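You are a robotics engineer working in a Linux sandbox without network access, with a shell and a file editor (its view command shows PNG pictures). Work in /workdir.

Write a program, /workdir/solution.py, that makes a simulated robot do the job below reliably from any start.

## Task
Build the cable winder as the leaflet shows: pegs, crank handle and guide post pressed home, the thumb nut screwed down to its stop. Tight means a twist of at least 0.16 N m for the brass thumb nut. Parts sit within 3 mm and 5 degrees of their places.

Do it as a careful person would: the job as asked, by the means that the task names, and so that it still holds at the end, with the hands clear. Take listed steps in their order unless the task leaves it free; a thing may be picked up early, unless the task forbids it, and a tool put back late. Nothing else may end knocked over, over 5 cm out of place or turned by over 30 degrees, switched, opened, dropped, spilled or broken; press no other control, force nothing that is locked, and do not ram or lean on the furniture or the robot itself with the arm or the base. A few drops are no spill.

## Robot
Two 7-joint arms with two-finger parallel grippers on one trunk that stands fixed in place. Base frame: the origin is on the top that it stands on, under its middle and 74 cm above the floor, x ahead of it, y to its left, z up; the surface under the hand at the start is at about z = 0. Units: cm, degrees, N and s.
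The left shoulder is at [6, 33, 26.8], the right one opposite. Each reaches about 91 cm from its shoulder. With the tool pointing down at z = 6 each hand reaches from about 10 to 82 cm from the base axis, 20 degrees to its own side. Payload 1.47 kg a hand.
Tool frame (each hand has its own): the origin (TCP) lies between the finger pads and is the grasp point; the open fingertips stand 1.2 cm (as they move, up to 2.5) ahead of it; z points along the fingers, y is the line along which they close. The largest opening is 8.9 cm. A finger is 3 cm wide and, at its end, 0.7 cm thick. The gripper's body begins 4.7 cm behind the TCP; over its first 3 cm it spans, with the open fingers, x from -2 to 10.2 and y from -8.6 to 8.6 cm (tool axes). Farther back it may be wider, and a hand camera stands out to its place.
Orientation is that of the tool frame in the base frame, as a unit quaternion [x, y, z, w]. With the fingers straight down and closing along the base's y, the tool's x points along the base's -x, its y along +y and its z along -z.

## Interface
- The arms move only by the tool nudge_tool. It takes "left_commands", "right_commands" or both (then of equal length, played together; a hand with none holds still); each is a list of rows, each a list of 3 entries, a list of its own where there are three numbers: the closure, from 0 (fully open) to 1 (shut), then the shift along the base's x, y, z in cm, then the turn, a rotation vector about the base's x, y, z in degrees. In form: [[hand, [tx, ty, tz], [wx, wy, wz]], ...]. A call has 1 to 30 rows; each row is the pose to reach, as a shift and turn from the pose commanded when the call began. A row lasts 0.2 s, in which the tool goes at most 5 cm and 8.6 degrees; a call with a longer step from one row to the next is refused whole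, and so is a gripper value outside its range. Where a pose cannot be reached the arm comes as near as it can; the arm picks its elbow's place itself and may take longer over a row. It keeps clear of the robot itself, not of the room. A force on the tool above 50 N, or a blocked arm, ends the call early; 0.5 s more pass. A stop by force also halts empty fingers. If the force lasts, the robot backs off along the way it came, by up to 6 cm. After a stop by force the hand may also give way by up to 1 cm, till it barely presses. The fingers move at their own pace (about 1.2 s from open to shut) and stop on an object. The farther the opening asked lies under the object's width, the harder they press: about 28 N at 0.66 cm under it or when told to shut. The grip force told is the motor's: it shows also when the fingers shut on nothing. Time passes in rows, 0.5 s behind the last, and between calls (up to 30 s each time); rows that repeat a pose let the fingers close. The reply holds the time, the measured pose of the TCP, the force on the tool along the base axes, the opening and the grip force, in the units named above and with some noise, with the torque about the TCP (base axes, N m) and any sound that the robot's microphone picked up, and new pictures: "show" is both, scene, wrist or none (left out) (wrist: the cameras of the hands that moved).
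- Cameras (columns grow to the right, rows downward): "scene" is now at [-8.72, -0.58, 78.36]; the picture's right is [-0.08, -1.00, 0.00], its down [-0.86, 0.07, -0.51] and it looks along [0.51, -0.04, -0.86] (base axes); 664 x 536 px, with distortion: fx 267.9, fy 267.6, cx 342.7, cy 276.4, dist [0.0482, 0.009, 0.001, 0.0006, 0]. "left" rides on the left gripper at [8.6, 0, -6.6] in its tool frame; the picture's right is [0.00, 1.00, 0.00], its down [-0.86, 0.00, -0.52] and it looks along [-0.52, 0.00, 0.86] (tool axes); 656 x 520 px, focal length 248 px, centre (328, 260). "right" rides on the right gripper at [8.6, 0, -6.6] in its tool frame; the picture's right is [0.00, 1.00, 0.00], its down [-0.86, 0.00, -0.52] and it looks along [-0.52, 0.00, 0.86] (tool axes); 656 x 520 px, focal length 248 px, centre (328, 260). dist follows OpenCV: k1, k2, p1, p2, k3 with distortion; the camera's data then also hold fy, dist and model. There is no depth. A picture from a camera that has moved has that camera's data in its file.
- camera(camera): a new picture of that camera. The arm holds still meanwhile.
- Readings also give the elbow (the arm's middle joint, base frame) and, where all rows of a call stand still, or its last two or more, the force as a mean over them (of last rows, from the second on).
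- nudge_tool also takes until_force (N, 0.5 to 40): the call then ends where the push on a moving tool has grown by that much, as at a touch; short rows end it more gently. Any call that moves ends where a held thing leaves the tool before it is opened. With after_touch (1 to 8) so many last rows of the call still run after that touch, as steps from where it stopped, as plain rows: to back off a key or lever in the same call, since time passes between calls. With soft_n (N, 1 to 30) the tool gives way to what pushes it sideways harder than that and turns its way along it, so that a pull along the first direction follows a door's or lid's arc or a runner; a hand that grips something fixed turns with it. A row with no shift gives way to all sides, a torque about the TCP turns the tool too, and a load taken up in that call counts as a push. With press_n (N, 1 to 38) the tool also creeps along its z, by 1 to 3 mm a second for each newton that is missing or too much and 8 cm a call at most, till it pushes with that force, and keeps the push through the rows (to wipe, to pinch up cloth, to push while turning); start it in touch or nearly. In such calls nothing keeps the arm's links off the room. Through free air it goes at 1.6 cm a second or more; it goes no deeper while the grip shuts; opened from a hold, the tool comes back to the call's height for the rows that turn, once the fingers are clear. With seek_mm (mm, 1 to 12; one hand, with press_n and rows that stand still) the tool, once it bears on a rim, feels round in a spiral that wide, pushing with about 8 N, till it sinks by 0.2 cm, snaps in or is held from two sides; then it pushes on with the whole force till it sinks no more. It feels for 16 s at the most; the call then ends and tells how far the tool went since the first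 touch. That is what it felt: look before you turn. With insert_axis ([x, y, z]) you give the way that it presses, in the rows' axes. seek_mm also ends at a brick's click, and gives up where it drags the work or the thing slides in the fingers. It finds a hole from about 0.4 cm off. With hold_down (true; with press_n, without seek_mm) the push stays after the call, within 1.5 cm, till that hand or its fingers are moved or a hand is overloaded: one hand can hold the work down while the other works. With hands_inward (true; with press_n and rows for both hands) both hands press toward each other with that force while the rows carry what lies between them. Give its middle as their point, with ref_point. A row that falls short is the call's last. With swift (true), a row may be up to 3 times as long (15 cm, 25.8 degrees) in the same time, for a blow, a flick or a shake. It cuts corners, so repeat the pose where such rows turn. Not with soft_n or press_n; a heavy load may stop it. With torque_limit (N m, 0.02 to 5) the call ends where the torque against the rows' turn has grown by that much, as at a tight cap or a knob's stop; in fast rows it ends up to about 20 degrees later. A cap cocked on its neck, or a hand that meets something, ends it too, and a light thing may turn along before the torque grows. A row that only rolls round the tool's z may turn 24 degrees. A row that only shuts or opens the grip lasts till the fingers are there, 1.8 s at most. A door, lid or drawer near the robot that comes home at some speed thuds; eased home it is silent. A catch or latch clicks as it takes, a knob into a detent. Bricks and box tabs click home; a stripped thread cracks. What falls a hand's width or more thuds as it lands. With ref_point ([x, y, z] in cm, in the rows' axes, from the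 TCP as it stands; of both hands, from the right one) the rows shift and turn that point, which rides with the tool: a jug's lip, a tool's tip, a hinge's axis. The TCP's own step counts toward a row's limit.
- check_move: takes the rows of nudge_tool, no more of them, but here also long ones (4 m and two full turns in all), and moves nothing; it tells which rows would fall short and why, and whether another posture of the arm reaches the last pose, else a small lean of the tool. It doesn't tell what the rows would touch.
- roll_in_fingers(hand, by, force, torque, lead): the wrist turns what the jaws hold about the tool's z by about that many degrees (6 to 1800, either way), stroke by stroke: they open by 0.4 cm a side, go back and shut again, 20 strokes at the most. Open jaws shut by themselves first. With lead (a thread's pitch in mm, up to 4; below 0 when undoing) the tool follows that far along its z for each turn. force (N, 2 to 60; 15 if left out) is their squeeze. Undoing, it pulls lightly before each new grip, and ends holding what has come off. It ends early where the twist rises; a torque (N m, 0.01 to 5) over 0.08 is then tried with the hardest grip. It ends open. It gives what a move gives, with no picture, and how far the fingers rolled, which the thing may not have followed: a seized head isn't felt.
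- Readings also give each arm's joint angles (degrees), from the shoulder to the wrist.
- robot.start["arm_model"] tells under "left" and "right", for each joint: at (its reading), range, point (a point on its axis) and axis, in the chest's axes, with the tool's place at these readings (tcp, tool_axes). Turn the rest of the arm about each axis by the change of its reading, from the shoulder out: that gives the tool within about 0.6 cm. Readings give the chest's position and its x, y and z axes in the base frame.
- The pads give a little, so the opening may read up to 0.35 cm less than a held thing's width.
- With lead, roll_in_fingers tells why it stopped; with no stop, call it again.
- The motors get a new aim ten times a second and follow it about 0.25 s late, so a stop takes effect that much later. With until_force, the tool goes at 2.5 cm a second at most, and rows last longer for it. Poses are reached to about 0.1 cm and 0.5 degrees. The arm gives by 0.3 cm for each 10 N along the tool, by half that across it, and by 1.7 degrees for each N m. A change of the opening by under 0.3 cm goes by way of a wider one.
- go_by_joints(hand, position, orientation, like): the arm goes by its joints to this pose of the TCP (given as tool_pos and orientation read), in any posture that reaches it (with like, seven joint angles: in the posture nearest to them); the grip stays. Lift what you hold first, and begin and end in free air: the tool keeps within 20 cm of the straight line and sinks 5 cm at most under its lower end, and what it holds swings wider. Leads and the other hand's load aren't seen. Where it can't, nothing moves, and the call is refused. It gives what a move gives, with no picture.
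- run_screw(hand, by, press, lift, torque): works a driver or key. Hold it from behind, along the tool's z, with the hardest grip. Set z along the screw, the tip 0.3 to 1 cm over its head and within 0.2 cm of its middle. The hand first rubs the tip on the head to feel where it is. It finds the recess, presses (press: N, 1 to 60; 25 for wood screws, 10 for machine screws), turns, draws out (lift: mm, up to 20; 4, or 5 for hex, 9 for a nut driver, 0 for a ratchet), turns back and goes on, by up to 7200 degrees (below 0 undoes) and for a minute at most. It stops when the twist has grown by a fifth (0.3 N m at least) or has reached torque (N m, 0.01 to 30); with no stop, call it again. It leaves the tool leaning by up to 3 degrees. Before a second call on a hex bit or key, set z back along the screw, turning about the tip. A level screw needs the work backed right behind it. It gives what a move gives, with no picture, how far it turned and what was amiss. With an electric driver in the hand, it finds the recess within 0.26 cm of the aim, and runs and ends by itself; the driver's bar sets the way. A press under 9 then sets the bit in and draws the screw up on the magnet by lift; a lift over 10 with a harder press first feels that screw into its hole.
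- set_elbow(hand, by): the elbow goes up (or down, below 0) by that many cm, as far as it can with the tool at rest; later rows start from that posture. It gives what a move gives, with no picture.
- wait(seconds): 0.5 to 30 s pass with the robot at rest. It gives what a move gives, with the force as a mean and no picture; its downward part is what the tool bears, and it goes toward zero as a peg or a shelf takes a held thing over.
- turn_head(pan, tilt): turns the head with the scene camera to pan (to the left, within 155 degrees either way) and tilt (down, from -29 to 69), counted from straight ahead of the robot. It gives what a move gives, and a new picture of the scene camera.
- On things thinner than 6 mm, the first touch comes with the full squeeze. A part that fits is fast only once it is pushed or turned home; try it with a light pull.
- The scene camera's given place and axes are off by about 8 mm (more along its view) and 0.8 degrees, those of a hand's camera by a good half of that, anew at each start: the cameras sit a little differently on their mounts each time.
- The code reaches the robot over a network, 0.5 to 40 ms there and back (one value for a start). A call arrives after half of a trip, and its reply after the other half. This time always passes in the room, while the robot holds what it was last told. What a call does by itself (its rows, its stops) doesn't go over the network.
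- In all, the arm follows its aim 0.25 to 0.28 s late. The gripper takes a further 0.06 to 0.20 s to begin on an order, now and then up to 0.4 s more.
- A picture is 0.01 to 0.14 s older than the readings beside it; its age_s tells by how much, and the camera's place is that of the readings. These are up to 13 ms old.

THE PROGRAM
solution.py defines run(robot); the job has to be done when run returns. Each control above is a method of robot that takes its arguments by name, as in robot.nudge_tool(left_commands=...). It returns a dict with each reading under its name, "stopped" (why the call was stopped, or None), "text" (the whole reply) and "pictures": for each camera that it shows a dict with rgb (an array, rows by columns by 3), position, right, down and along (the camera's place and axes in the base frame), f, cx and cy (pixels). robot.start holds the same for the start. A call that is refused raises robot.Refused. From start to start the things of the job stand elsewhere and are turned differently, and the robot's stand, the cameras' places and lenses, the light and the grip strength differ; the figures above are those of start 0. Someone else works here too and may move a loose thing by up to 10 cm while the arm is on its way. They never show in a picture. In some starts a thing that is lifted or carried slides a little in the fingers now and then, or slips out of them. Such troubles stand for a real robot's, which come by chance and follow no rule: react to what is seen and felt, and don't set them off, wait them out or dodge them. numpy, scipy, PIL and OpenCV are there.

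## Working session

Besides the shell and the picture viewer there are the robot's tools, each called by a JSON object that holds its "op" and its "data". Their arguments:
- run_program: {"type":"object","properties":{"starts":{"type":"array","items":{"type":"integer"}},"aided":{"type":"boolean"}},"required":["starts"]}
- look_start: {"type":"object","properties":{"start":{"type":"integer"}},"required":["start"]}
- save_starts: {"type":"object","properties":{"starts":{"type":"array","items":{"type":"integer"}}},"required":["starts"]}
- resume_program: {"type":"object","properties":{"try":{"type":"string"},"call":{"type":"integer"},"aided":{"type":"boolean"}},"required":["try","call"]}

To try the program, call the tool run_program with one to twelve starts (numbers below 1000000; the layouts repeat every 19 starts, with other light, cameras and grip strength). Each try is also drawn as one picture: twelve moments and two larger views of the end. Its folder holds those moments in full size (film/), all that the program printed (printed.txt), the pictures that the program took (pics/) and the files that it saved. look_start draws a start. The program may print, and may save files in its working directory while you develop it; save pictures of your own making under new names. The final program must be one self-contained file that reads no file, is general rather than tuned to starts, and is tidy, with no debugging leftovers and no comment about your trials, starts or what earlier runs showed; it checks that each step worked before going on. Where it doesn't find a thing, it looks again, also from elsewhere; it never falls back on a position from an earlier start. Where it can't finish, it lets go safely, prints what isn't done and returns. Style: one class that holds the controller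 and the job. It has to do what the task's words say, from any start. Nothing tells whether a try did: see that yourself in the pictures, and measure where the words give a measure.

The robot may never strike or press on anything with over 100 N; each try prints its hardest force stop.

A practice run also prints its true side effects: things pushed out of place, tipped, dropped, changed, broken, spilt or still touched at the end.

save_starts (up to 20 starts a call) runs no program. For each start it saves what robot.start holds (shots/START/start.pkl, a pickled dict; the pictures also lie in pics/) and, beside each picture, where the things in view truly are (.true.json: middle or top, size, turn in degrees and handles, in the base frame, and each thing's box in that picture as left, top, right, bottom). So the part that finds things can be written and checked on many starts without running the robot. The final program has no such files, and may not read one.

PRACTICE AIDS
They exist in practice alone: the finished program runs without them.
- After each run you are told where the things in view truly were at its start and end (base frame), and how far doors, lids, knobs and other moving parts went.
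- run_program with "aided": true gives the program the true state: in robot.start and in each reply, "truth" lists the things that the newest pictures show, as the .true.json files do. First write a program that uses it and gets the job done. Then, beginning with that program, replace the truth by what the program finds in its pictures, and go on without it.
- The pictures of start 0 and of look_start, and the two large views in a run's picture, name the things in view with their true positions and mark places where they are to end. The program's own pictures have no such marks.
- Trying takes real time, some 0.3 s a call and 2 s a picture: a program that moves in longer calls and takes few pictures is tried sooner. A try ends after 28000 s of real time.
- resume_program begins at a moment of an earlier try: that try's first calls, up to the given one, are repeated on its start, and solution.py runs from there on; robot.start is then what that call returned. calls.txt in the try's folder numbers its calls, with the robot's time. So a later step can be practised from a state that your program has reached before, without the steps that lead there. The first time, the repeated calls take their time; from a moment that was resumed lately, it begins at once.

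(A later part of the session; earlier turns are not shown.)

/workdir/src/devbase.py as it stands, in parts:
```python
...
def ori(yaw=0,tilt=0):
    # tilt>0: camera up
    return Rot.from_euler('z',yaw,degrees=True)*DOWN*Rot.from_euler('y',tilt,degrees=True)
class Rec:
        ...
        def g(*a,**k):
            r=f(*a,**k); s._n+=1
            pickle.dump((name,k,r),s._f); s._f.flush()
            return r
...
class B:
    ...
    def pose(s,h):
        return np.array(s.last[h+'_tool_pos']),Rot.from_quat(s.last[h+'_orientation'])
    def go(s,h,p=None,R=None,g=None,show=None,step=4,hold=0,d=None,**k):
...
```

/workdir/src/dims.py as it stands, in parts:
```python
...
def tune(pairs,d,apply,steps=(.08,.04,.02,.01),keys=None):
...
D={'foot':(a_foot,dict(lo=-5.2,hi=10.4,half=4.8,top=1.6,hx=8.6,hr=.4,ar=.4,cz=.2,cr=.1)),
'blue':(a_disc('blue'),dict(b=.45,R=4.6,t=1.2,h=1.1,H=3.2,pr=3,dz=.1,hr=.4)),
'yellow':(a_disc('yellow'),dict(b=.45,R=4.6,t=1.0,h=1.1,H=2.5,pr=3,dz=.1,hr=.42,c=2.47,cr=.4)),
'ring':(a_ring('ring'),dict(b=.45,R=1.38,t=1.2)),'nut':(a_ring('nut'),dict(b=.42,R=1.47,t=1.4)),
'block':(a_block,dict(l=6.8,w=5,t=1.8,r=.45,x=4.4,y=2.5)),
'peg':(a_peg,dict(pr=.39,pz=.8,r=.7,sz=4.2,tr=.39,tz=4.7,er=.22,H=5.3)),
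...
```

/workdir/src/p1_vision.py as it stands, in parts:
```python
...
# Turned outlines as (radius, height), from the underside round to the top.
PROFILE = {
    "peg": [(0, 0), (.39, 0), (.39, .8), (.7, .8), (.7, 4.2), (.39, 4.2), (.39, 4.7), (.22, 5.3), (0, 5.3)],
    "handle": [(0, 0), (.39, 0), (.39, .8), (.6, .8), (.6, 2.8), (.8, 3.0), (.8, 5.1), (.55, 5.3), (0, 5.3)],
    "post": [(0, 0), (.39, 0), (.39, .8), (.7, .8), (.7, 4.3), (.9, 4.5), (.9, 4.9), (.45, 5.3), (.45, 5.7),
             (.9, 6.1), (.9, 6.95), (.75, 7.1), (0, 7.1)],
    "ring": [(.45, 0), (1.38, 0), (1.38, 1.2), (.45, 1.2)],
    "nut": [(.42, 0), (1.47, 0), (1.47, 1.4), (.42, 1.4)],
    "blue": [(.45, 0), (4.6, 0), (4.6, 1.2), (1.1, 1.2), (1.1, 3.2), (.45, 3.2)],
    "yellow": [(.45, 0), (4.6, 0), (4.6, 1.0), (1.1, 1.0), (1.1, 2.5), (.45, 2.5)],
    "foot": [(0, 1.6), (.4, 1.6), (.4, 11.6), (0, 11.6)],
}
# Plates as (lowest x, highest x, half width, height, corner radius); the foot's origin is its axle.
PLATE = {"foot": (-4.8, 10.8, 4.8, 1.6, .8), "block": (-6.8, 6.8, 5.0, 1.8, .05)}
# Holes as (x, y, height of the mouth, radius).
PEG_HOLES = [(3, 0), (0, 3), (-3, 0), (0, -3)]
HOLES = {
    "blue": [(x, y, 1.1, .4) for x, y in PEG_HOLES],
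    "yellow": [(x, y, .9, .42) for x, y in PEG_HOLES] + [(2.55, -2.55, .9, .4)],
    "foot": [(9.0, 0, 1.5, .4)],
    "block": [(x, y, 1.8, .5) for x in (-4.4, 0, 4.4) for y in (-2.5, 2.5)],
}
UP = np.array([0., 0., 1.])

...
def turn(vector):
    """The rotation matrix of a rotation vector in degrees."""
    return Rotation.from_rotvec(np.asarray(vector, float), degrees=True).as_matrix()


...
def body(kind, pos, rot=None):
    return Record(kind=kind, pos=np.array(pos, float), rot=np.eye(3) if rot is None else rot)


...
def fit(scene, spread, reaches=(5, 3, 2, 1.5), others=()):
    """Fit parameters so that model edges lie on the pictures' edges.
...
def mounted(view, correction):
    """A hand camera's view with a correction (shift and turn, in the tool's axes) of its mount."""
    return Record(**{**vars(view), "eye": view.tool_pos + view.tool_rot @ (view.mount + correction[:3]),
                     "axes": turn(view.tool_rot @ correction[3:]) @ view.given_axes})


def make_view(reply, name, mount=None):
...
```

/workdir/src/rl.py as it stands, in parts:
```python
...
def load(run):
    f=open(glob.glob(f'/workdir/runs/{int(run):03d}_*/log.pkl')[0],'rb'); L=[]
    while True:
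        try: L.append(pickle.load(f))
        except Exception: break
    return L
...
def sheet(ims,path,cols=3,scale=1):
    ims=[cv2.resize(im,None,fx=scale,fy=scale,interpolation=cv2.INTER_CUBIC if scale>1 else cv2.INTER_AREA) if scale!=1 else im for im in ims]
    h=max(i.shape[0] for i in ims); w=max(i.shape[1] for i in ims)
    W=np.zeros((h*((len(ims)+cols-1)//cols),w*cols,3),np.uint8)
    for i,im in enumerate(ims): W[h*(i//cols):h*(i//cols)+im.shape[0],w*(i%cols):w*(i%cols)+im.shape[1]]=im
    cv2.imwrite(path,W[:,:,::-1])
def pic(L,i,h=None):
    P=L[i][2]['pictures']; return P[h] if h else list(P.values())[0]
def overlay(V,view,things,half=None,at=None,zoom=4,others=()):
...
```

View /workdir/v/a.png

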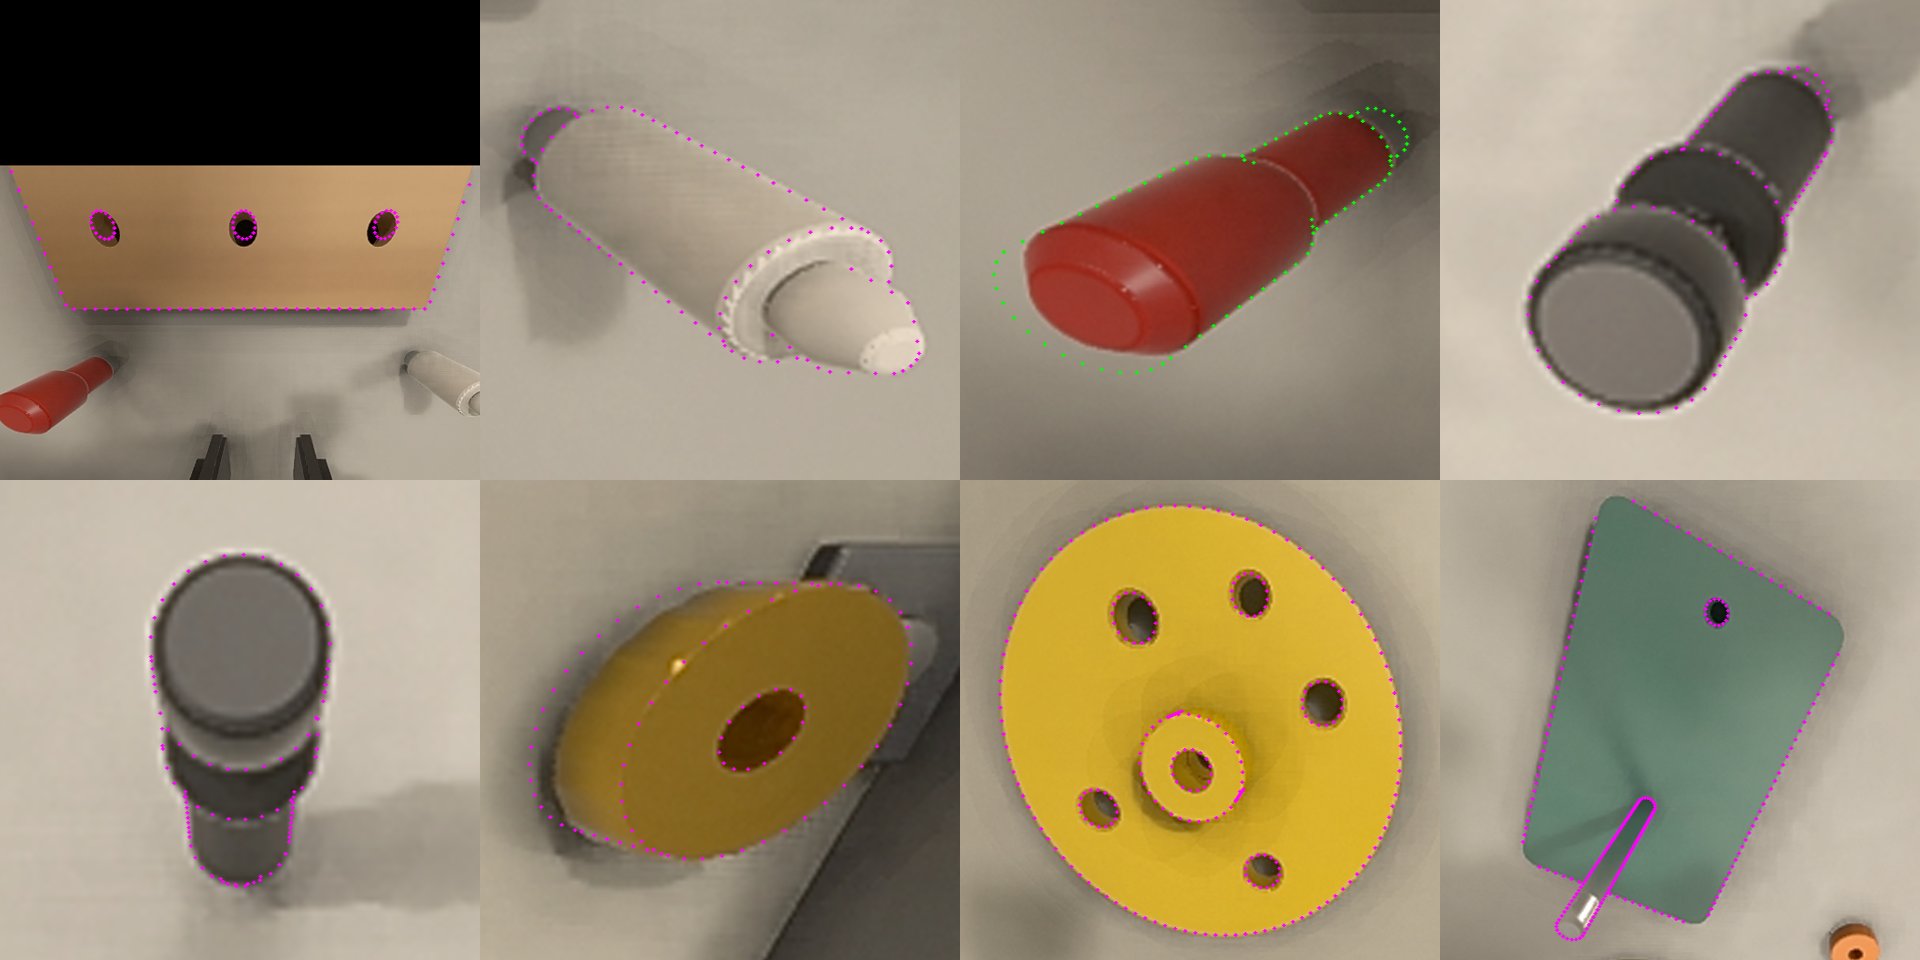

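```bash
cd /workdir; cat >> src/devbase.py <<'E'
def tr(L,name,near=None):
    T=[t for t in L.get('truth',[]) if name in t['name']]
    if near is not None: T.sort(key=lambda t:np.linalg.norm(np.array(t['centre'])-near))
    return (T[0]['centre'],T[0]['yaw'],T[0]['tilt']) if T else None
def settle(b,h,p,n=4):
    for i in range(n):
        e=np.array(p)-b.pose(h)[0]
        if np.abs(e).max()<.025: break
        b.go(h,d=e,hold=1)
E
cat > solution.py <<'E'
import sys; sys.path.insert(0,'/workdir/src')
from devbase import *
def run(robot):
    b=B(robot)
    b.go('left',[32,30,30],ori(),g=1)
    b.go('right',[39,-16.5,12],ori(),g=.62)
    for d in ([.03,0,0],[.03,0,0],[-.03,0,0],[-.03,0,0],[0,.1,0],[0,-.1,0],[0,0,0],[0,0,-1],[0,0,-1],[0,0,1],[0,0,1]):
        b.go('right',d=np.array(d),hold=1)
    for name,p,z,w in (('peg',[39,-16.5],4.6,1.4),('handle',[39.2,-31.5],5.0,1.6),('post',[14.7,-5.5],7.3,1.8)):
        R=ori(0 if name!='post' else -45)
        b.go('right',p+[14],R,g=.62)
        b.go('right',p+[9.5 if name!='post' else 11],show='wrist')
        b.go('right',p+[z],step=2)
        settle(b,'right',p+[z])
        b.go('right',show='wrist')
        b.go('right',g=1-(w-.7)/8.9,show='wrist',hold=2); print(tr(b.last,name,p+[3]))
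        keep=b.cmd['right']
        b.go('right',d=np.array([0,0,3]),show='wrist'); print(tr(b.last,name,p+[6]))
        b.go('right',p+[24])
        b.go('right',[33,-12,24],ori(90),show='wrist'); print(tr(b.last,name,[33,-12,21]))
        b.go('left',[33,2,24],ori(-90,-45))
        b.go('left',[33,-7,23],ori(-90,-45),show='wrist')
        b.go('left',[38,-8,23],ori(-90,-45),show='wrist')
        b.go('left',[33,10,26],ori(-90,-45))
        b.go('right',p+[24],R)
        b.go('right',keep[0]+[0,0,1])
        b.go('right',keep[0]+[0,0,-.3],step=.1,until_force=2)
        b.go('right',g=.62,hold=2)
        b.go('right',d=np.array([0,0,9]),show='wrist'); print(tr(b.last,name,p+[3]))
E
```

```text
(no output)
```

{"op": "run_program", "data": {"starts": [0], "aided": true}}

```text
start 0: the program ran to its end; ended at 106 s after 76 calls; force stops 2, the hardest at 57 N; side effects: none; picture: runs/004_start0/film.png
truly, at the start (base frame, cm): winder foot middle [32.9, -4.5, 5.8], turned -105.0 degrees; orange bearing ring middle [21.5, 5.0, 0.6], turned -130.0 degrees; blue disc middle [18.6, 13.9, 1.6], turned 94.0 degrees; yellow disc middle [33.5, 13.2, 1.3], turned -67.0 degrees; winding peg middle [15.9, -20.3, 2.7], turned 177.0 degrees; winding peg middle [39.0, -16.5, 2.7], turned 4.0 degrees; winding peg middle [21.9, -21.5, 2.7], turned -85.0 degrees; winding peg middle [19.5, -30.3, 2.7], turned 29.0 degrees; brass thumb nut middle [28.7, 25.9, 0.7], turned 137.0 degrees; red crank handle middle [39.2, -31.5, 2.7], turned 130.0 degrees; black guide post middle [14.7, -5.5, 3.6], turned 97.0 degrees; peg block middle [31.5, -24.5, 0.9], turned -90.0 degrees; cable winder leaflet middle [61.3, -5.7, 13.3], turned -89.0 degrees; black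 fuse cap middle [41.5, 28.5, 1.3], turned 90.0 degrees; ceramic fuse middle [42.8, 35.5, 2.0], turned 90.0 degrees; light switch rocker middle [73.5, -47.0, 45.3], turned to 7.0 degrees (shut -7.0, open 7.0)
truly, at the end (base frame, cm): winder foot middle [32.9, -4.5, 5.8], turned -105.0 degrees; orange bearing ring middle [21.5, 5.0, 0.6], turned -130.0 degrees; blue disc middle [18.6, 13.9, 1.6], turned 94.0 degrees; yellow disc middle [33.5, 13.2, 1.3], turned -67.0 degrees; winding peg middle [15.9, -20.3, 2.7], turned 177.0 degrees; winding peg middle [39.0, -16.5, 2.7], turned 4.0 degrees; winding peg middle [21.9, -21.5, 2.7], turned -85.0 degrees; winding peg middle [19.5, -30.3, 2.7], turned 29.0 degrees; brass thumb nut middle [28.7, 25.9, 0.7], turned 137.0 degrees; red crank handle middle [29.1, -32.9, 0.8], turned 90.0 degrees; black guide post middle [15.4, -7.1, 3.6], turned 96.0 degrees; cable winder leaflet middle [61.3, -5.7, 13.3], turned -89.0 degrees; peg block middle [31.5, -24.5, 0.9], turned -90.0 degrees; black fuse cap middle [41.5, 28.5, 1.3], turned 90.0 degrees
truly, parts that move: light switch rocker turns from -7 (shut) to 7 (open) degrees: 7 at the start, 7 to 7 on the way, 7 at the end
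] T [0.0, -0.02, -0.01] w 1.76 20.2  stops so far: 1, the hardest at 57 N
67 right [ 33. -12.  24.] [33.12, -12.03, 23.92] F [-0.6, -0.1, 0.7] T [-0.01, 0.0, 0.0] w 1.76 20.1  stops so far: 1, the hardest at 57 N
([33.1, -12.1, 20.2], -128.0, 1)
68 left [33.  2. 24.] [38.1, -14.03, 22.46] F [-0.4, 0.2, 0.2] T [-0.02, -0.01, 0.0] w 0.0 0.1 stopped in row 3 (right hand): the force on the tool passed its limit at 50 N (the readings are from after the stop) (hand on the other arm); the commanded pose is now the measured one stops so far: 2, the hardest at 57 N | stopped in row 3 (right hand): the force on the tool passed its limit at 50 N (the readings are from after the stop) (hand on the other arm); the commanded pose is now the measured one
69 left [33. -7. 23.] [32.91, -7.09, 22.85] F [0.3, 0.6, 0.5] T [0.0, -0.02, -0.01] w 0.0 0.1  stops so far: 2, the hardest at 57 N
70 left [38. -8. 23.] [37.05, -7.97, 22.84] F [0.7, 0.3, -1.0] T [-0.01, 0.01, -0.02] w 0.0 0.1  left hand out of reach, approached as far as the arm can: row 2 (row 2: joint 7 at its end (1 is at the shoulder); short by 0.9 cm and 0.0 degrees) | stops so far: 2, the hardest at 57 N
71 left [33. 10. 26.] [36.9, -6.97, 22.85] F [0.3, 0.5, 0.2] T [0.01, -0.01, 0.02] w 0.0 0.1  left hand out of reach, approached as far as the arm can: row 1 (row 1: joint 7 at its end (1 is at the shoulder); short by 2.9 cm and 0.0 degrees) | stops so far: 2, the hardest at 57 N
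72 right [14.7 -5.5 24. ] [15.12, -6.9, 23.82] F [0.5, 0.3, 0.1] T [0.01, -0.01, -0.01] w 1.76 20.0  stops so far: 2, the hardest at 57 N
73 right [14.66 -5.52  8.29] [15.09, -6.88, 8.21] F [0.5, -0.7, -0.9] T [0.01, 0.0, -0.01] w 1.76 19.9  stops so far: 2, the hardest at 57 N
74 right [14.66 -5.52  6.99] [15.16, -6.89, 7.33] F [0.3, -0.2, 0.6] T [0.02, -0.04, 0.03] w 1.76 20.0 stopped in row 9 (right hand): the force on the tool changed by as much as was asked; the commanded pose now lies on the row's line, as far along as the tool got stops so far: 2, the hardest at 57 N | stopped in row 9 (right hand): the force on the tool changed by as much as was asked; the commanded pose now lies on the row's line, as far along as the tool got
75 right [15.16 -6.89  7.33] [15.15, -6.88, 7.33] F [0.1, 0.0, -0.1] T [0.01, 0.0, 0.01] w 3.33 0.1  stops so far: 2, the hardest at 57 N
76 right [15.16 -6.89 16.33] [15.09, -7.1, 16.29] F [0.4, 0.4, -1.4] T [0.02, -0.02, -0.01] w 3.33 0.1  stops so far: 2, the hardest at 57 N
([15.4, -7.1, 3.6], 96.0, 0)
```

```bash
cd /workdir; cut -c1-190 runs/004_start0/printed.txt | sed 's/ T \[[^]]*\]//' | head -75
```

```text
1 left [32. 30. 30.] [32.18, 30.06, 29.96] F [0.2, -0.4, 0.4] w 0.03 19.2  
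2 right [ 39.  -16.5  12. ] [38.95, -16.74, 12.16] F [-0.5, -0.8, -0.5] w 3.39 0.0  
3 right [ 39.03 -16.5   12.  ] [38.97, -16.62, 12.08] F [0.0, 1.3, 0.4] w 3.39 0.2  
4 right [ 39.06 -16.5   12.  ] [39.09, -16.61, 12.07] F [-0.6, 0.0, -0.4] w 3.39 0.0  
5 right [ 39.03 -16.5   12.  ] [39.08, -16.61, 12.07] F [-0.1, -0.1, -0.1] w 3.39 0.0  
6 right [ 39.  -16.5  12. ] [38.97, -16.52, 11.96] F [-0.2, -0.3, -0.7] w 3.39 0.0  
7 right [ 39.  -16.4  12. ] [38.97, -16.41, 11.95] F [0.4, -0.4, -0.2] w 3.39 0.1  
8 right [ 39.  -16.5  12. ] [39.0, -16.55, 12.07] F [1.1, 0.7, -0.2] w 3.39 0.0  
9 right [ 39.  -16.5  12. ] [39.01, -16.55, 12.07] F [-0.7, -0.5, -0.1] w 3.39 0.0  
10 right [ 39.  -16.5  11. ] [39.07, -16.52, 11.06] F [0.3, -0.3, 0.0] w 3.39 0.0  
11 right [ 39.  -16.5  10. ] [39.04, -16.52, 10.01] F [0.5, -0.3, 0.1] w 3.39 0.2  
12 right [ 39.  -16.5  11. ] [38.97, -16.53, 11.05] F [-0.6, 0.6, -0.6] w 3.39 0.0  
13 right [ 39.  -16.5  12. ] [39.02, -16.54, 12.0] F [-0.8, -0.3, 0.0] w 3.39 0.1  
14 right [ 39.  -16.5  14. ] [38.91, -16.5, 14.12] F [0.4, -0.9, 0.8] w 3.39 0.1  
15 right [ 39.  -16.5   9.5] [38.9, -16.43, 9.65] F [0.1, 0.3, -0.1] w 3.39 0.0  
16 right [ 39.  -16.5   4.6] [38.98, -16.56, 4.66] F [-1.0, -0.2, -0.3] w 3.39 0.0  
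17 right [ 39.02 -16.44   4.54] [39.02, -16.47, 4.56] F [-0.4, 0.3, 0.3] w 3.39 0.0  
18 right [ 39.   -16.47   4.58] [39.02, -16.47, 4.56] F [0.2, 0.3, -0.7] w 3.39 0.0  
19 right [ 38.98 -16.5    4.62] [39.0, -16.59, 4.68] F [-0.3, 0.1, 0.2] w 3.39 0.2  
20 right [ 38.98 -16.41   4.54] [39.01, -16.47, 4.55] F [0.0, 0.1, -0.1] w 3.39 0.0  
21 right [ 38.98 -16.41   4.54] [39.01, -16.47, 4.55] F [-0.2, 0.6, -0.1] w 3.39 0.1  
22 right [ 38.98 -16.41   4.54] [39.01, -16.48, 4.55] F [0.0, 0.2, 0.4] w 1.4 24.8  
([39.0, -16.5, 2.7], 4.0, 0)
23 right [ 38.98 -16.41   7.54] [38.87, -16.5, 7.51] F [0.1, 0.1, 0.6] w 1.4 24.9  
([38.9, -16.5, 5.6], 4.0, 0)
24 right [ 39.  -16.5  24. ] [39.05, -16.75, 24.01] F [-0.4, 0.8, -1.0] w 1.4 24.6  
25 right [ 33. -12.  24.] [32.99, -11.97, 23.99] F [0.2, -0.3, 0.3] w 1.4 24.5  
([33.0, -12.0, 22.1], 94.0, 0)
26 left [33.  2. 24.] [33.0, 3.16, 24.39] F [0.1, 0.2, -0.4] w 0.03 23.4  left hand out of reach, approached as far as the arm can: row 13 (row 13: joint 2, 7 at its end 
27 left [33. -7. 23.] [32.96, -5.78, 23.27] F [-0.3, 0.9, 0.2] w 0.03 22.4  
28 left [38. -8. 23.] [37.94, -6.8, 23.26] F [-0.7, -0.6, 0.0] w 0.03 22.5  
29 left [33. 10. 26.] [35.51, 1.22, 24.74] F [-0.2, 0.0, 0.3] w 0.03 22.5  left hand out of reach, approached as far as the arm can: row 3 (row 3: joint 2, 7 at its end 
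30 right [ 39.  -16.5  24. ] [39.02, -16.53, 23.98] F [-0.1, 0.2, 0.3] w 1.4 24.6  
31 right [ 38.98 -16.41   5.54] [39.1, -16.62, 5.36] F [-0.4, 0.1, 0.4] w 1.4 25.0  
32 right [ 38.98 -16.41   4.24] [39.03, -16.47, 4.54] F [-0.3, -0.2, -0.6] w 1.4 24.5 stopped in row 12 (right hand): the force on the tool changed by as much as was ask
33 right [ 39.03 -16.47   4.54] [39.03, -16.47, 4.53] F [0.6, 0.5, -0.2] w 3.35 0.0  
34 right [ 39.03 -16.47  13.54] [39.01, -16.49, 13.58] F [0.0, 0.0, 0.5] w 3.35 0.0  
([39.0, -16.5, 2.7], 4.0, 0)
35 right [ 39.2 -31.5  14. ] [39.15, -31.67, 14.02] F [0.3, 0.0, -0.4] w 3.35 0.1  
36 right [ 39.2 -31.5   9.5] [39.16, -31.46, 9.48] F [-0.6, 0.0, 0.3] w 3.35 0.0  
37 right [ 39.2 -31.5   5. ] [39.1, -31.5, 5.05] F [0.1, 0.1, -0.2] w 3.35 0.1  
38 right [ 39.3  -31.5    4.95] [39.23, -31.49, 4.98] F [-0.3, 0.3, -1.2] w 3.35 0.0  
39 right [ 39.27 -31.51   4.97] [39.23, -31.41, 4.95] F [0.1, 0.7, 0.3] w 3.35 0.1  
40 right [ 39.24 -31.6    5.02] [39.24, -31.55, 5.05] F [0.8, -0.4, 0.6] w 3.35 0.0  
41 right [ 39.2  -31.55   4.97] [39.24, -31.54, 5.05] F [0.2, 0.3, -0.2] w 3.35 0.0  
42 right [ 39.2  -31.55   4.97] [39.25, -31.54, 5.05] F [0.6, 0.7, 0.4] w 3.35 0.0  
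43 right [ 39.2  -31.55   4.97] [39.24, -31.54, 5.04] F [0.6, 0.5, 0.1] w 1.57 19.7  
([39.2, -31.5, 2.7], 130.0, 1)
44 right [ 39.2  -31.55   7.97] [39.02, -31.36, 8.06] F [0.5, 0.1, -0.7] w 1.57 20.4  
([39.0, -31.4, 5.7], 130.0, 1)
45 right [ 39.2 -31.5  24. ] [39.15, -31.36, 24.13] F [0.4, 0.2, -0.2] w 1.57 19.6  
46 right [ 33. -12.  24.] [32.85, -11.92, 23.93] F [0.6, -0.5, 0.2] w 1.57 19.9  
([32.8, -11.9, 21.5], -141.0, 1)
47 left [33.  2. 24.] [35.41, -6.8, 22.83] F [0.6, -0.5, 0.2] w 0.03 22.7  
48 left [33. -7. 23.] [36.04, -11.02, 22.54] F [-0.9, 1.1, -0.3] w 0.03 0.4 stopped in row 3 (left hand): the force on the tool passed its limit at 57 N (the readings 
49 left [38. -8. 23.] [37.68, -8.35, 23.43] F [-0.8, 0.7, 0.5] w 0.0 0.0  left hand out of reach, approached as far as the arm can: row 1 (row 1: joint 7 at its end (1 
50 left [33. 10. 26.] [37.55, -7.36, 23.49] F [-0.4, 0.6, -0.7] w 0.0 0.1  left hand out of reach, approached as far as the arm can: row 1 (row 1: joint 7 at its end (1
51 right [ 39.2 -31.5  24. ] [39.26, -32.78, 23.85] F [-0.2, -0.7, -0.1] w 1.57 19.7  stops so far: 1, the hardest at 57 N
52 right [ 39.2  -31.55   5.97] [39.4, -32.59, 5.84] F [0.6, 0.2, 0.0] w 1.57 19.3  stops so far: 1, the hardest at 57 N
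53 right [ 39.2  -31.55   4.67] [39.31, -32.73, 5.05] F [0.6, 1.1, 0.6] w 1.57 20.0 stopped in row 9 (right hand): the force on the tool changed by as much as was asked
54 right [ 39.31 -32.73   5.05] [39.31, -32.73, 5.04] F [-0.5, 0.0, 0.3] w 3.34 0.2  stops so far: 1, the hardest at 57 N
55 right [ 39.31 -32.73  14.05] [39.42, -32.88, 14.0] F [0.7, 0.0, 0.0] w 3.34 0.1  stops so far: 1, the hardest at 57 N
([29.1, -32.9, 0.8], 90.0, 90)
56 right [14.7 -5.5 14. ] [14.72, -5.59, 13.84] F [0.5, 0.4, 0.4] w 3.34 0.1  stops so far: 1, the hardest at 57 N
57 right [14.7 -5.5 11. ] [14.77, -5.51, 11.03] F [0.1, -0.1, 0.1] w 3.34 0.1  stops so far: 1, the hardest at 57 N
58 right [14.7 -5.5  7.3] [14.78, -5.52, 7.23] F [-0.7, -0.6, -0.2] w 3.34 0.2  stops so far: 1, the hardest at 57 N
59 right [14.62 -5.48  7.37] [14.67, -5.38, 7.35] F [0.2, -0.8, -0.2] w 3.34 0.0  stops so far: 1, the hardest at 57 N
60 right [14.65 -5.6   7.32] [14.74, -5.59, 7.26] F [0.6, -0.8, -0.2] w 3.34 0.1  stops so far: 1, the hardest at 57 N
61 right [14.61 -5.51  7.36] [14.65, -5.49, 7.37] F [-0.8, -0.3, -0.1] w 3.34 0.1  stops so far: 1, the hardest at 57 N
62 right [14.66 -5.52  7.29] [14.64, -5.56, 7.26] F [0.6, 0.4, -0.1] w 3.34 0.1  stops so far: 1, the hardest at 57 N
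63 right [14.66 -5.52  7.29] [14.64, -5.56, 7.27] F [0.2, 0.3, 0.9] w 3.34 0.1  stops so far: 1, the hardest at 57 N
64 right [14.66 -5.52  7.29] [14.65, -5.56, 7.26] F [0.0, -0.1, -0.1] w 1.76 19.9  stops so far: 1, the hardest at 57 N
([14.6, -5.5, 3.6], 97.0, 1)
65 right [14.66 -5.52 10.29] [14.72, -5.6, 10.27] F [-0.4, -0.2, -0.4] w 1.76 19.8  stops so far: 1, the hardest at 57 N
([14.7, -5.5, 6.6], 97.0, 1)
```

```bash
cd /workdir; python3 - <<'E'
import sys; sys.path.insert(0,'/workdir/src')
from rl import *
L=load(4)
def c(i,x,y,w=130,s=None):
    im=pic(L,i)['rgb']; im=cv2.copyMakeBorder(im,200,200,200,200,cv2.BORDER_CONSTANT)[y+200-w:y+200+w,x+200-w:x+200+w]
    im=(255*(im/255.)**0.75).astype(np.uint8)
    return cv2.resize(im,(480,480),interpolation=cv2.INTER_CUBIC)
sheet([c(15,328,260),c(22,328,320),c(23,328,320),c(27,328,260,200),c(44,328,320),c(65,328,300),c(69,328,260,200),c(70,328,260,200)],'v/a.png',4)
E
```

```text
(no output)
```

View /workdir/v/a.png

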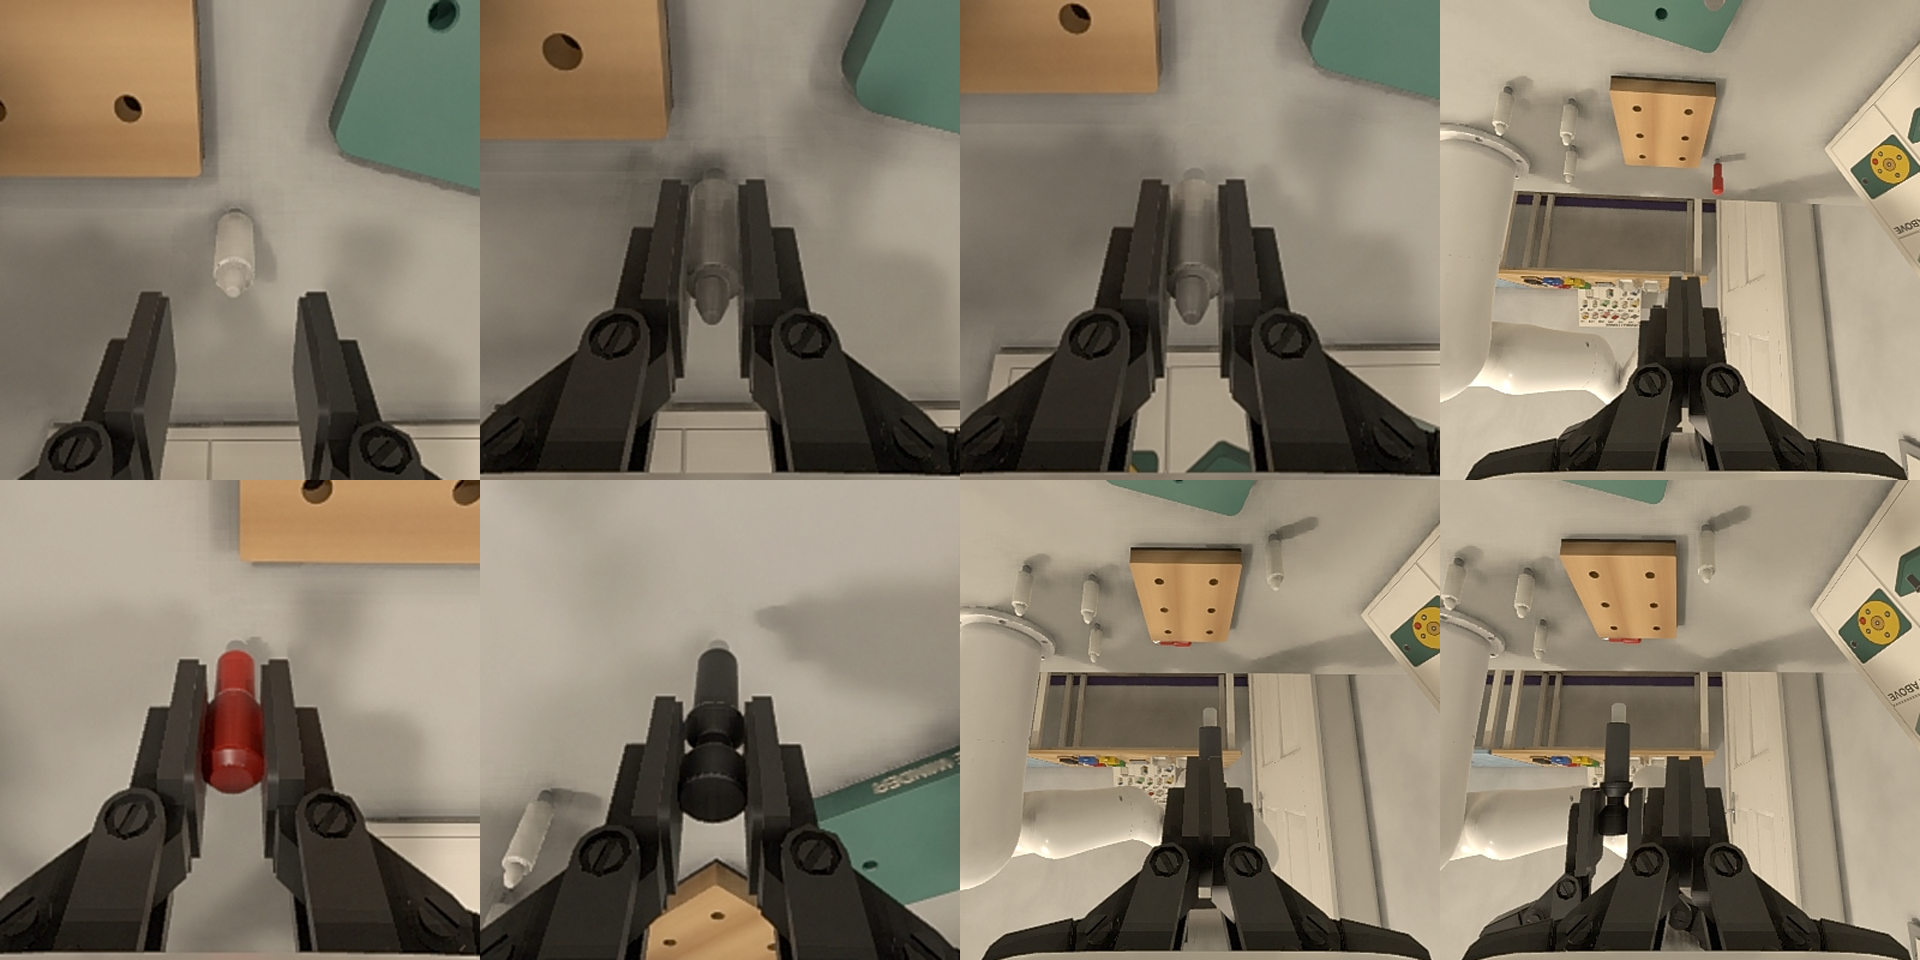

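```bash
cd /workdir; python3 - <<'E'
import sys; sys.path.insert(0,'/workdir/src')
from rl import *
L=load(4)
def c(i,x,y,w=130,s=None):
    im=pic(L,i)['rgb']; im=cv2.copyMakeBorder(im,200,200,200,200,cv2.BORDER_CONSTANT)[y+200-w:y+200+w,x+200-w:x+200+w]
    im=(255*(im/255.)**0.6).astype(np.uint8)
    return cv2.resize(im,(600,600),interpolation=cv2.INTER_CUBIC)
sheet([c(28,250,310,70),c(49,265,300,70),c(70,270,300,70)],'v/a.png',3)
E
```

```text
(no output)
```

View /workdir/v/a.png

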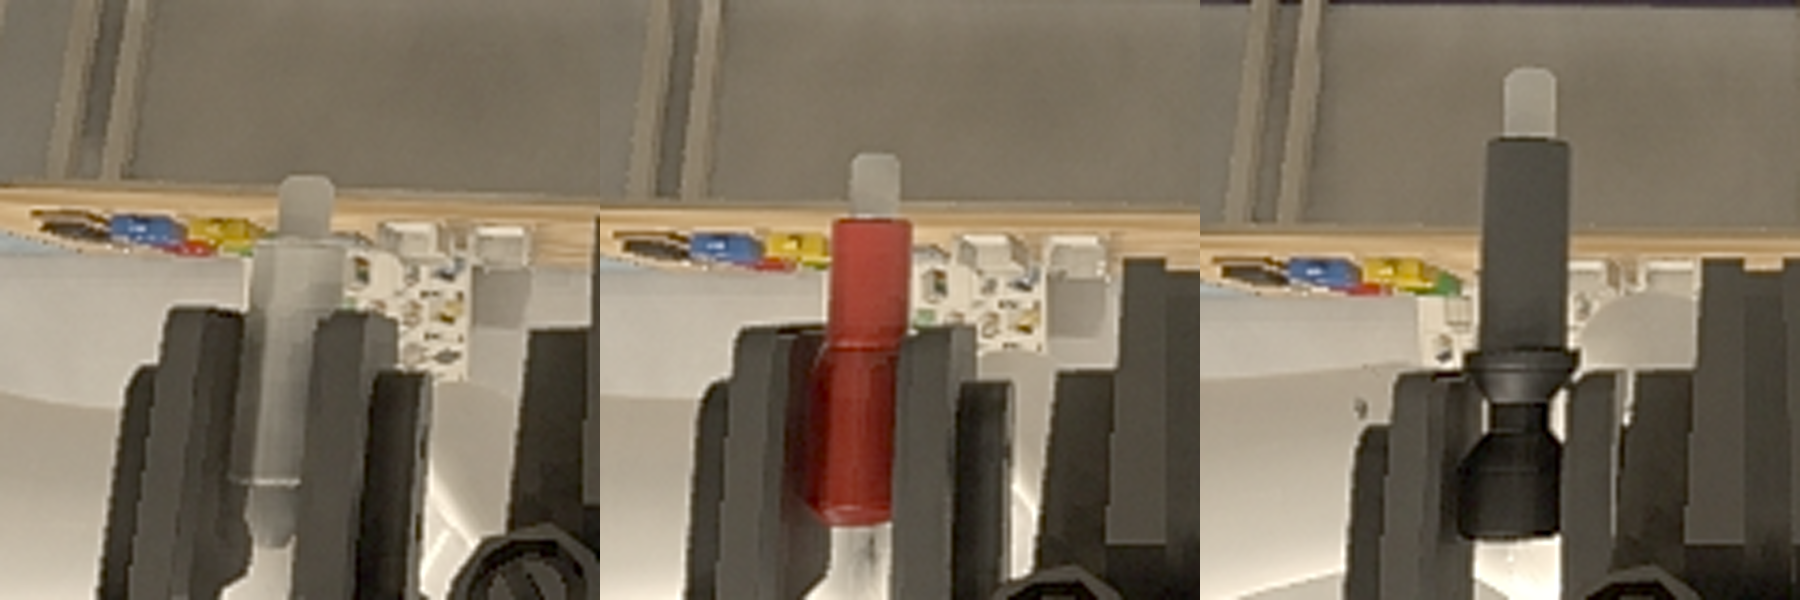

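```bash
cd /workdir; cat > t3.py <<'E'
import sys; sys.path.insert(0,'/workdir/src')
from rl import *
from dims import *
L=load(3); L4=load(4); 
M=np.array([8.64,0,-6.6])
cal={'right':np.array([.25,.19,-.62,.21,-.01,-.03]),'left':np.array([.28,-.21,-.58,-.05,.01,-.32])}
def vw(L,i):
    h=list(L[i][2]['pictures'])[0]; return mounted(make_view(L[i][2],h,M),cal[h])
D['peg'][1].update(pz=.95,sz=4.3,tz=4.8,er=.18)
D['handle'][1].update(pz=.9,z1=2.75,z2=3.0,z3=5.05)
D['post'][1].update(pz=1.1,r=.66,z1=4.3,z2=4.31,z3=4.55,z4=5.1,z5=5.5,z6=6.1)
def a_nut(d): V.PROFILE['nut']=[(d['b'],0),(d['r0'],0),(d['R'],d['z']),(d['R'],d['t']),(d['b'],d['t'])]
D['nut']=(a_nut,dict(b=.42,r0=1.2,z=.3,R=1.46,t=1.42))
for k,(f,d) in D.items(): f(d)
G={'peg':[([vw(L,i) for i in (15,21,27,34)]+[vw(L4,15),vw(L4,21)],[39,-16.5,0],0),([vw(L4,28)],[33,-12,19.45],1),([vw(L4,23)],[38.87,-16.5,2.96],1)],
'handle':[([vw(L,i) for i in (15,21,27,34)]+[vw(L4,36),vw(L4,42)],[39.2,-31.5,0],0),([vw(L4,44)],[39.0,-31.35,3.02],1)],
'post':[([vw(L,i) for i in (36,39,40,41)]+[vw(L4,57),vw(L4,63)],[14.7,-5.5,0],0),([vw(L4,65)],[14.75,-5.55,3.0],1)],
'nut':[([vw(L,i) for i in range(44,48)],[28.62,25.9,0],0)]}
ims=[]
for k,gs in G.items():
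    for it in range(3):
        pairs=[]
        for vs,p,free in gs:
            sc=lambda x:[(v,body(k,np.add(p,x[:3]),turn([x[3],x[4],0]))) for v in vs]
            r=fit(sc,[.1,.1,.1,1,1] if free else [.05,.05,.001,.01,.01],(4,3,2,1.5))
            pairs+=[q for q,c in zip(sc(r.x),r.counts) if c>10]
            if it==2: print(k,np.round(r.x,2),np.round(r.error,2),np.round(r.shares,2))
        s=tune(pairs,D[k][1],D[k][0],steps=(.08,.04,.02,.01))
    print(k,round(s,2),{a:round(b,2) for a,b in D[k][1].items()})
    ims+=[overlay(V,v,[t]) for v,t in (pairs[1],pairs[-2],pairs[-1])]
sheet(ims,'v/a.png',6,.66)
E
python3 t3.py
```

```text
peg [-0.02  0.01  0.    0.   -0.  ] [0.   0.   0.   0.01 0.01] [0.81 0.81 0.62 0.92 0.89 0.94]
peg [-0.03  0.02  0.05 -0.01  0.1 ] [0.03 0.08 0.02 0.94 0.57] [0.66]
peg [ 0.02 -0.01 -0.01 -0.1  -0.2 ] [0.05 0.02 0.06 0.34 0.57] [0.83]
peg 0.78 {'pr': 0.37, 'pz': 1.01, 'r': 0.7, 'sz': 4.24, 'tr': 0.39, 'tz': 4.88, 'er': 0.15, 'H': 5.27}
handle [ 0.01 -0.04  0.   -0.   -0.  ] [0.   0.01 0.   0.01 0.01] [0.89 0.95 0.81 1.   0.92 0.93]
handle [ 0.02 -0.01 -0.01  0.08 -0.13] [0.05 0.02 0.06 0.35 0.67] [0.98]
handle 0.85 {'pr': 0.31, 'pz': 0.99, 'r': 0.58, 'z1': 2.53, 'R': 0.78, 'z2': 3.18, 'z3': 4.95, 'er': 0.41, 'H': 5.3}
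post [ 0.01 -0.   -0.   -0.    0.  ] [0.01 0.01 0.   0.01 0.01] [0.99 0.97 0.91 0.98 0.95 0.7 ]
post [-0.02  0.02 -0.    0.31 -0.4 ] [0.03 0.03 0.05 0.34 0.33] [0.9]
post 0.85 {'pr': 0.36, 'pz': 1.13, 'r': 0.69, 'z1': 4.2, 'R': 0.89, 'z2': 4.41, 'z3': 4.55, 'n': 0.52, 'z4': 5.36, 'z5': 5.54, 'z6': 5.99, 'z7': 6.91, 'er': 0.71, 'H': 7.1}
nut [ 0.01 -0.01  0.    0.    0.  ] [0.01 0.01 0.   0.01 0.01] [0.75 0.79 0.   0.82]
nut 0.75 {'b': 0.43, 'r0': 1.52, 'z': 1.08, 'R': 1.43, 't': 1.42}
```

View /workdir/v/a.png

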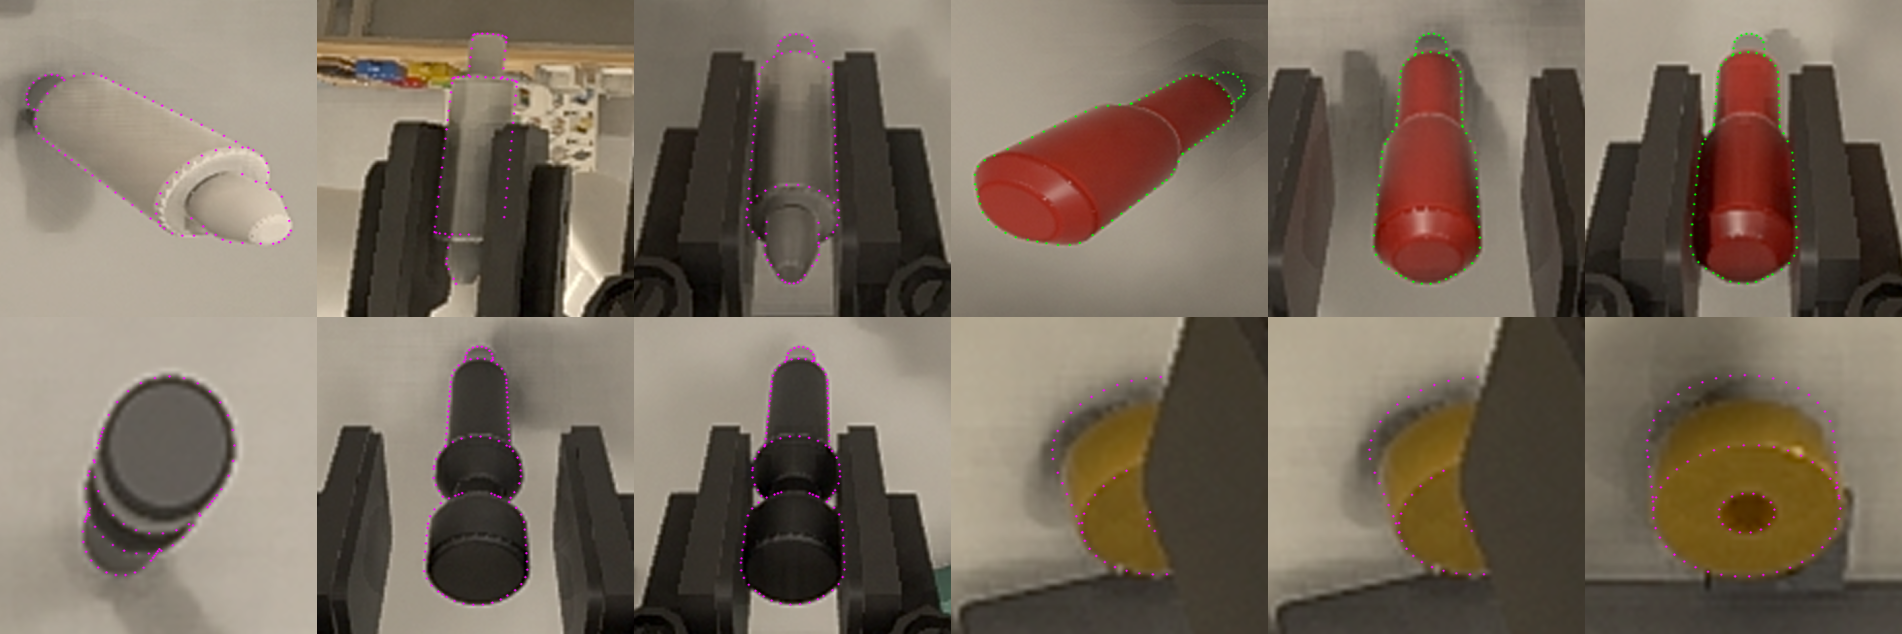

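```bash
cd /workdir; python3 - <<'E'
import re
s=open('src/p1_vision.py').read()
a=s.index('PROFILE = {'); b=s.index('UP = np')
s=s[:a]+'''PROFILE = {
    "peg": [(0, 0), (.37, 0), (.37, 1.0), (.7, 1.0), (.7, 4.26), (.39, 4.26), (.39, 4.86), (.16, 5.28), (0, 5.28)],
    "handle": [(0, 0), (.34, 0), (.34, .97), (.59, .97), (.59, 2.55), (.79, 3.15), (.79, 4.96), (.43, 5.3), (0, 5.3)],
    "post": [(0, 0), (.36, 0), (.36, 1.13), (.69, 1.13), (.69, 4.2), (.89, 4.4), (.89, 4.55), (.45, 5.2), (.45, 5.5),
             (.89, 6.0), (.89, 6.91), (.71, 7.1), (0, 7.1)],
    "ring": [(.42, 0), (1.38, 0), (1.38, 1.18), (.42, 1.18)],
    "nut": [(.43, 0), (.8, 0), (.8, .35), (1.46, .35), (1.46, 1.41), (.43, 1.41)],
    "blue": [(.43, 0), (4.59, 0), (4.59, 1.19), (1.1, 1.19), (1.1, 3.2), (.43, 3.2)],
    "yellow": [(.43, 0), (4.6, 0), (4.6, 1.01), (1.1, 1.01), (1.1, 2.45), (.43, 2.45)],
    "foot": [(0, 1.62), (.39, 1.62), (.39, 11.35), (.2, 11.6), (0, 11.6)],
}
# Plates as (lowest x, highest x, half width, height, corner radius); the foot's origin is its axle.
PLATE = {"foot": (-5.35, 10.27, 4.81, 1.62, .8), "block": (-6.8, 6.8, 5.0, 1.8, .05)}
# Holes as (x, y, height of the mouth, radius).
PEG_HOLES = [(3, 0), (0, 3), (-3, 0), (0, -3)]
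HOLES = {
    "blue": [(x, y, 1.11, .42) for x, y in PEG_HOLES],
    "yellow": [(x, y, .97, .45) for x, y in PEG_HOLES] + [(2.44, -2.44, .97, .38)],
    "foot": [(8.5, 0, 1.54, .43)],
    "block": [(x, y, 1.8, .45) for x in (-4.4, 0, 4.4) for y in (-2.6, 2.6)],
}
'''+s[b:]
open('src/p1_vision.py','w').write(s)
E
cat >> src/devbase.py <<'E'
SH={'left':np.array([6,33.]),'right':np.array([6,-33.])}; SIDE={'left':1,'right':-1}
def polar(h,p):
    d=np.array(p[:2])-SH[h]; return np.hypot(*d),np.degrees(np.arctan2(d[1],d[0]))
def path(b,h,p,rel,tilt,n=8,zt=22):
    p0,R0=b.pose(h); r0,a0=polar(h,p0); r1,a1=polar(h,p)
    y=R0.as_matrix()[:,1]; yaw0=np.degrees(np.arctan2(y[1],y[0]))-90
    t0=np.degrees(np.arcsin(R0.as_matrix()[2,0]))
    est=SIDE[h]*(180+b.last[h+'_joint angles'][6]); rel0=est+(yaw0-a0-est+180)%360-180
    out=[]
    for s in np.arange(1,n+1)/n:
        r,a=r0+s*(r1-r0),a0+s*(a1-a0)
        out.append((np.r_[SH[h]+r*np.array([np.cos(np.radians(a)),np.sin(np.radians(a))]),p0[2]+s*(max(zt,p[2])-p0[2])],ori(a+rel0+s*(SIDE[h]*rel-rel0),t0+s*(tilt-t0))))
    out.append((np.array(p,float),out[-1][1]))
    return out
def rows_of(b,h,poses):
    p0,R0=b.pose(h)
    return [[b.g[h],(np.array(p)-p0).tolist(),np.degrees((R*R0.inv()).as_rotvec()).tolist()] for p,R in poses]
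def travel(b,h,p,rel,tilt=0,show=None,zt=22):
    P=path(b,h,p,rel,tilt,6,zt)
    for q,R in P[:-1]:
        b.cmd[h]=b.pose(h); b.go(h,q,R)
    b.cmd[h]=b.pose(h); return b.go(h,*P[-1],show=show,hold=1)
E
cat > solution.py <<'E'
import sys; sys.path.insert(0,'/workdir/src')
from devbase import *
def run(robot):
    b=B(robot)
    travel(b,'right',[30,-58,32],180)
    travel(b,'left',[38,0,22],237,-30,'wrist')
    travel(b,'left',[30,18,18],235,-30,'wrist')
    travel(b,'left',[33,21,16],180,0)
    b.g['left']=1
    travel(b,'left',[27,29,9],100,-35,'wrist',zt=16)
    b.g['left']=.6
    travel(b,'left',[35,15,24],180,0,'both')
    def probe(h,pts):
        for p in pts:
            for tilt in (0,-25):
                s=''
                for rel in (45,90,135,180,225,270,315):
                    r=robot.check_move(**{h+'_commands':rows_of(b,h,path(b,h,p,rel,tilt))})['text']
                    s+='O' if 'every row' in r else 'b' if 'body' in r else 'j' if 'joint' in r else 'a' if 'other arm' in r else 'r'
                    if s[-1] in 'ra': print('#',r[:200])
                print('>',h,p,round(polar(h,p)[0]),tilt,s)
    probe('left',[[13.5,-27.2,4.6],[16.4,-27,4.6],[15.4,-21.8,7],[19.5,-30.3,4.6],[24.7,-34.4,2.7],[18.4,-44.8,7],[23.7,-36.2,13],[8.5,-19.3,4.6],[7.9,-5,7],[10.6,2.5,2.7],[9.3,4.4,4.6],[9.8,19.9,4],[16.3,22.3,4],[12.9,-.3,8],[45,-31,3]])
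    travel(b,'left',[30,58,32],180)
    b.g['right']=.6
    travel(b,'right',[35,-15,24],180,0,'both')
    probe('right',[[13.5,-27.2,4.6],[16.4,-27,4.6],[15.4,-21.8,7],[19.5,-30.3,4.6],[24.7,-34.4,2.7],[18.4,-44.8,7],[23.7,-36.2,13],[23.7,-36.2,8],[8.5,-19.3,4.6],[2.3,-11.3,4.6],[7.9,-5,7],[10.6,2.5,2.7],[9.3,4.4,4.6],[9.8,19.9,4],[16.3,22.3,4],[12.9,-.3,8],[9.7,-59.8,4.6],[26,-33,3],[28,-33,3]])
E
```

```text
(no output)
```

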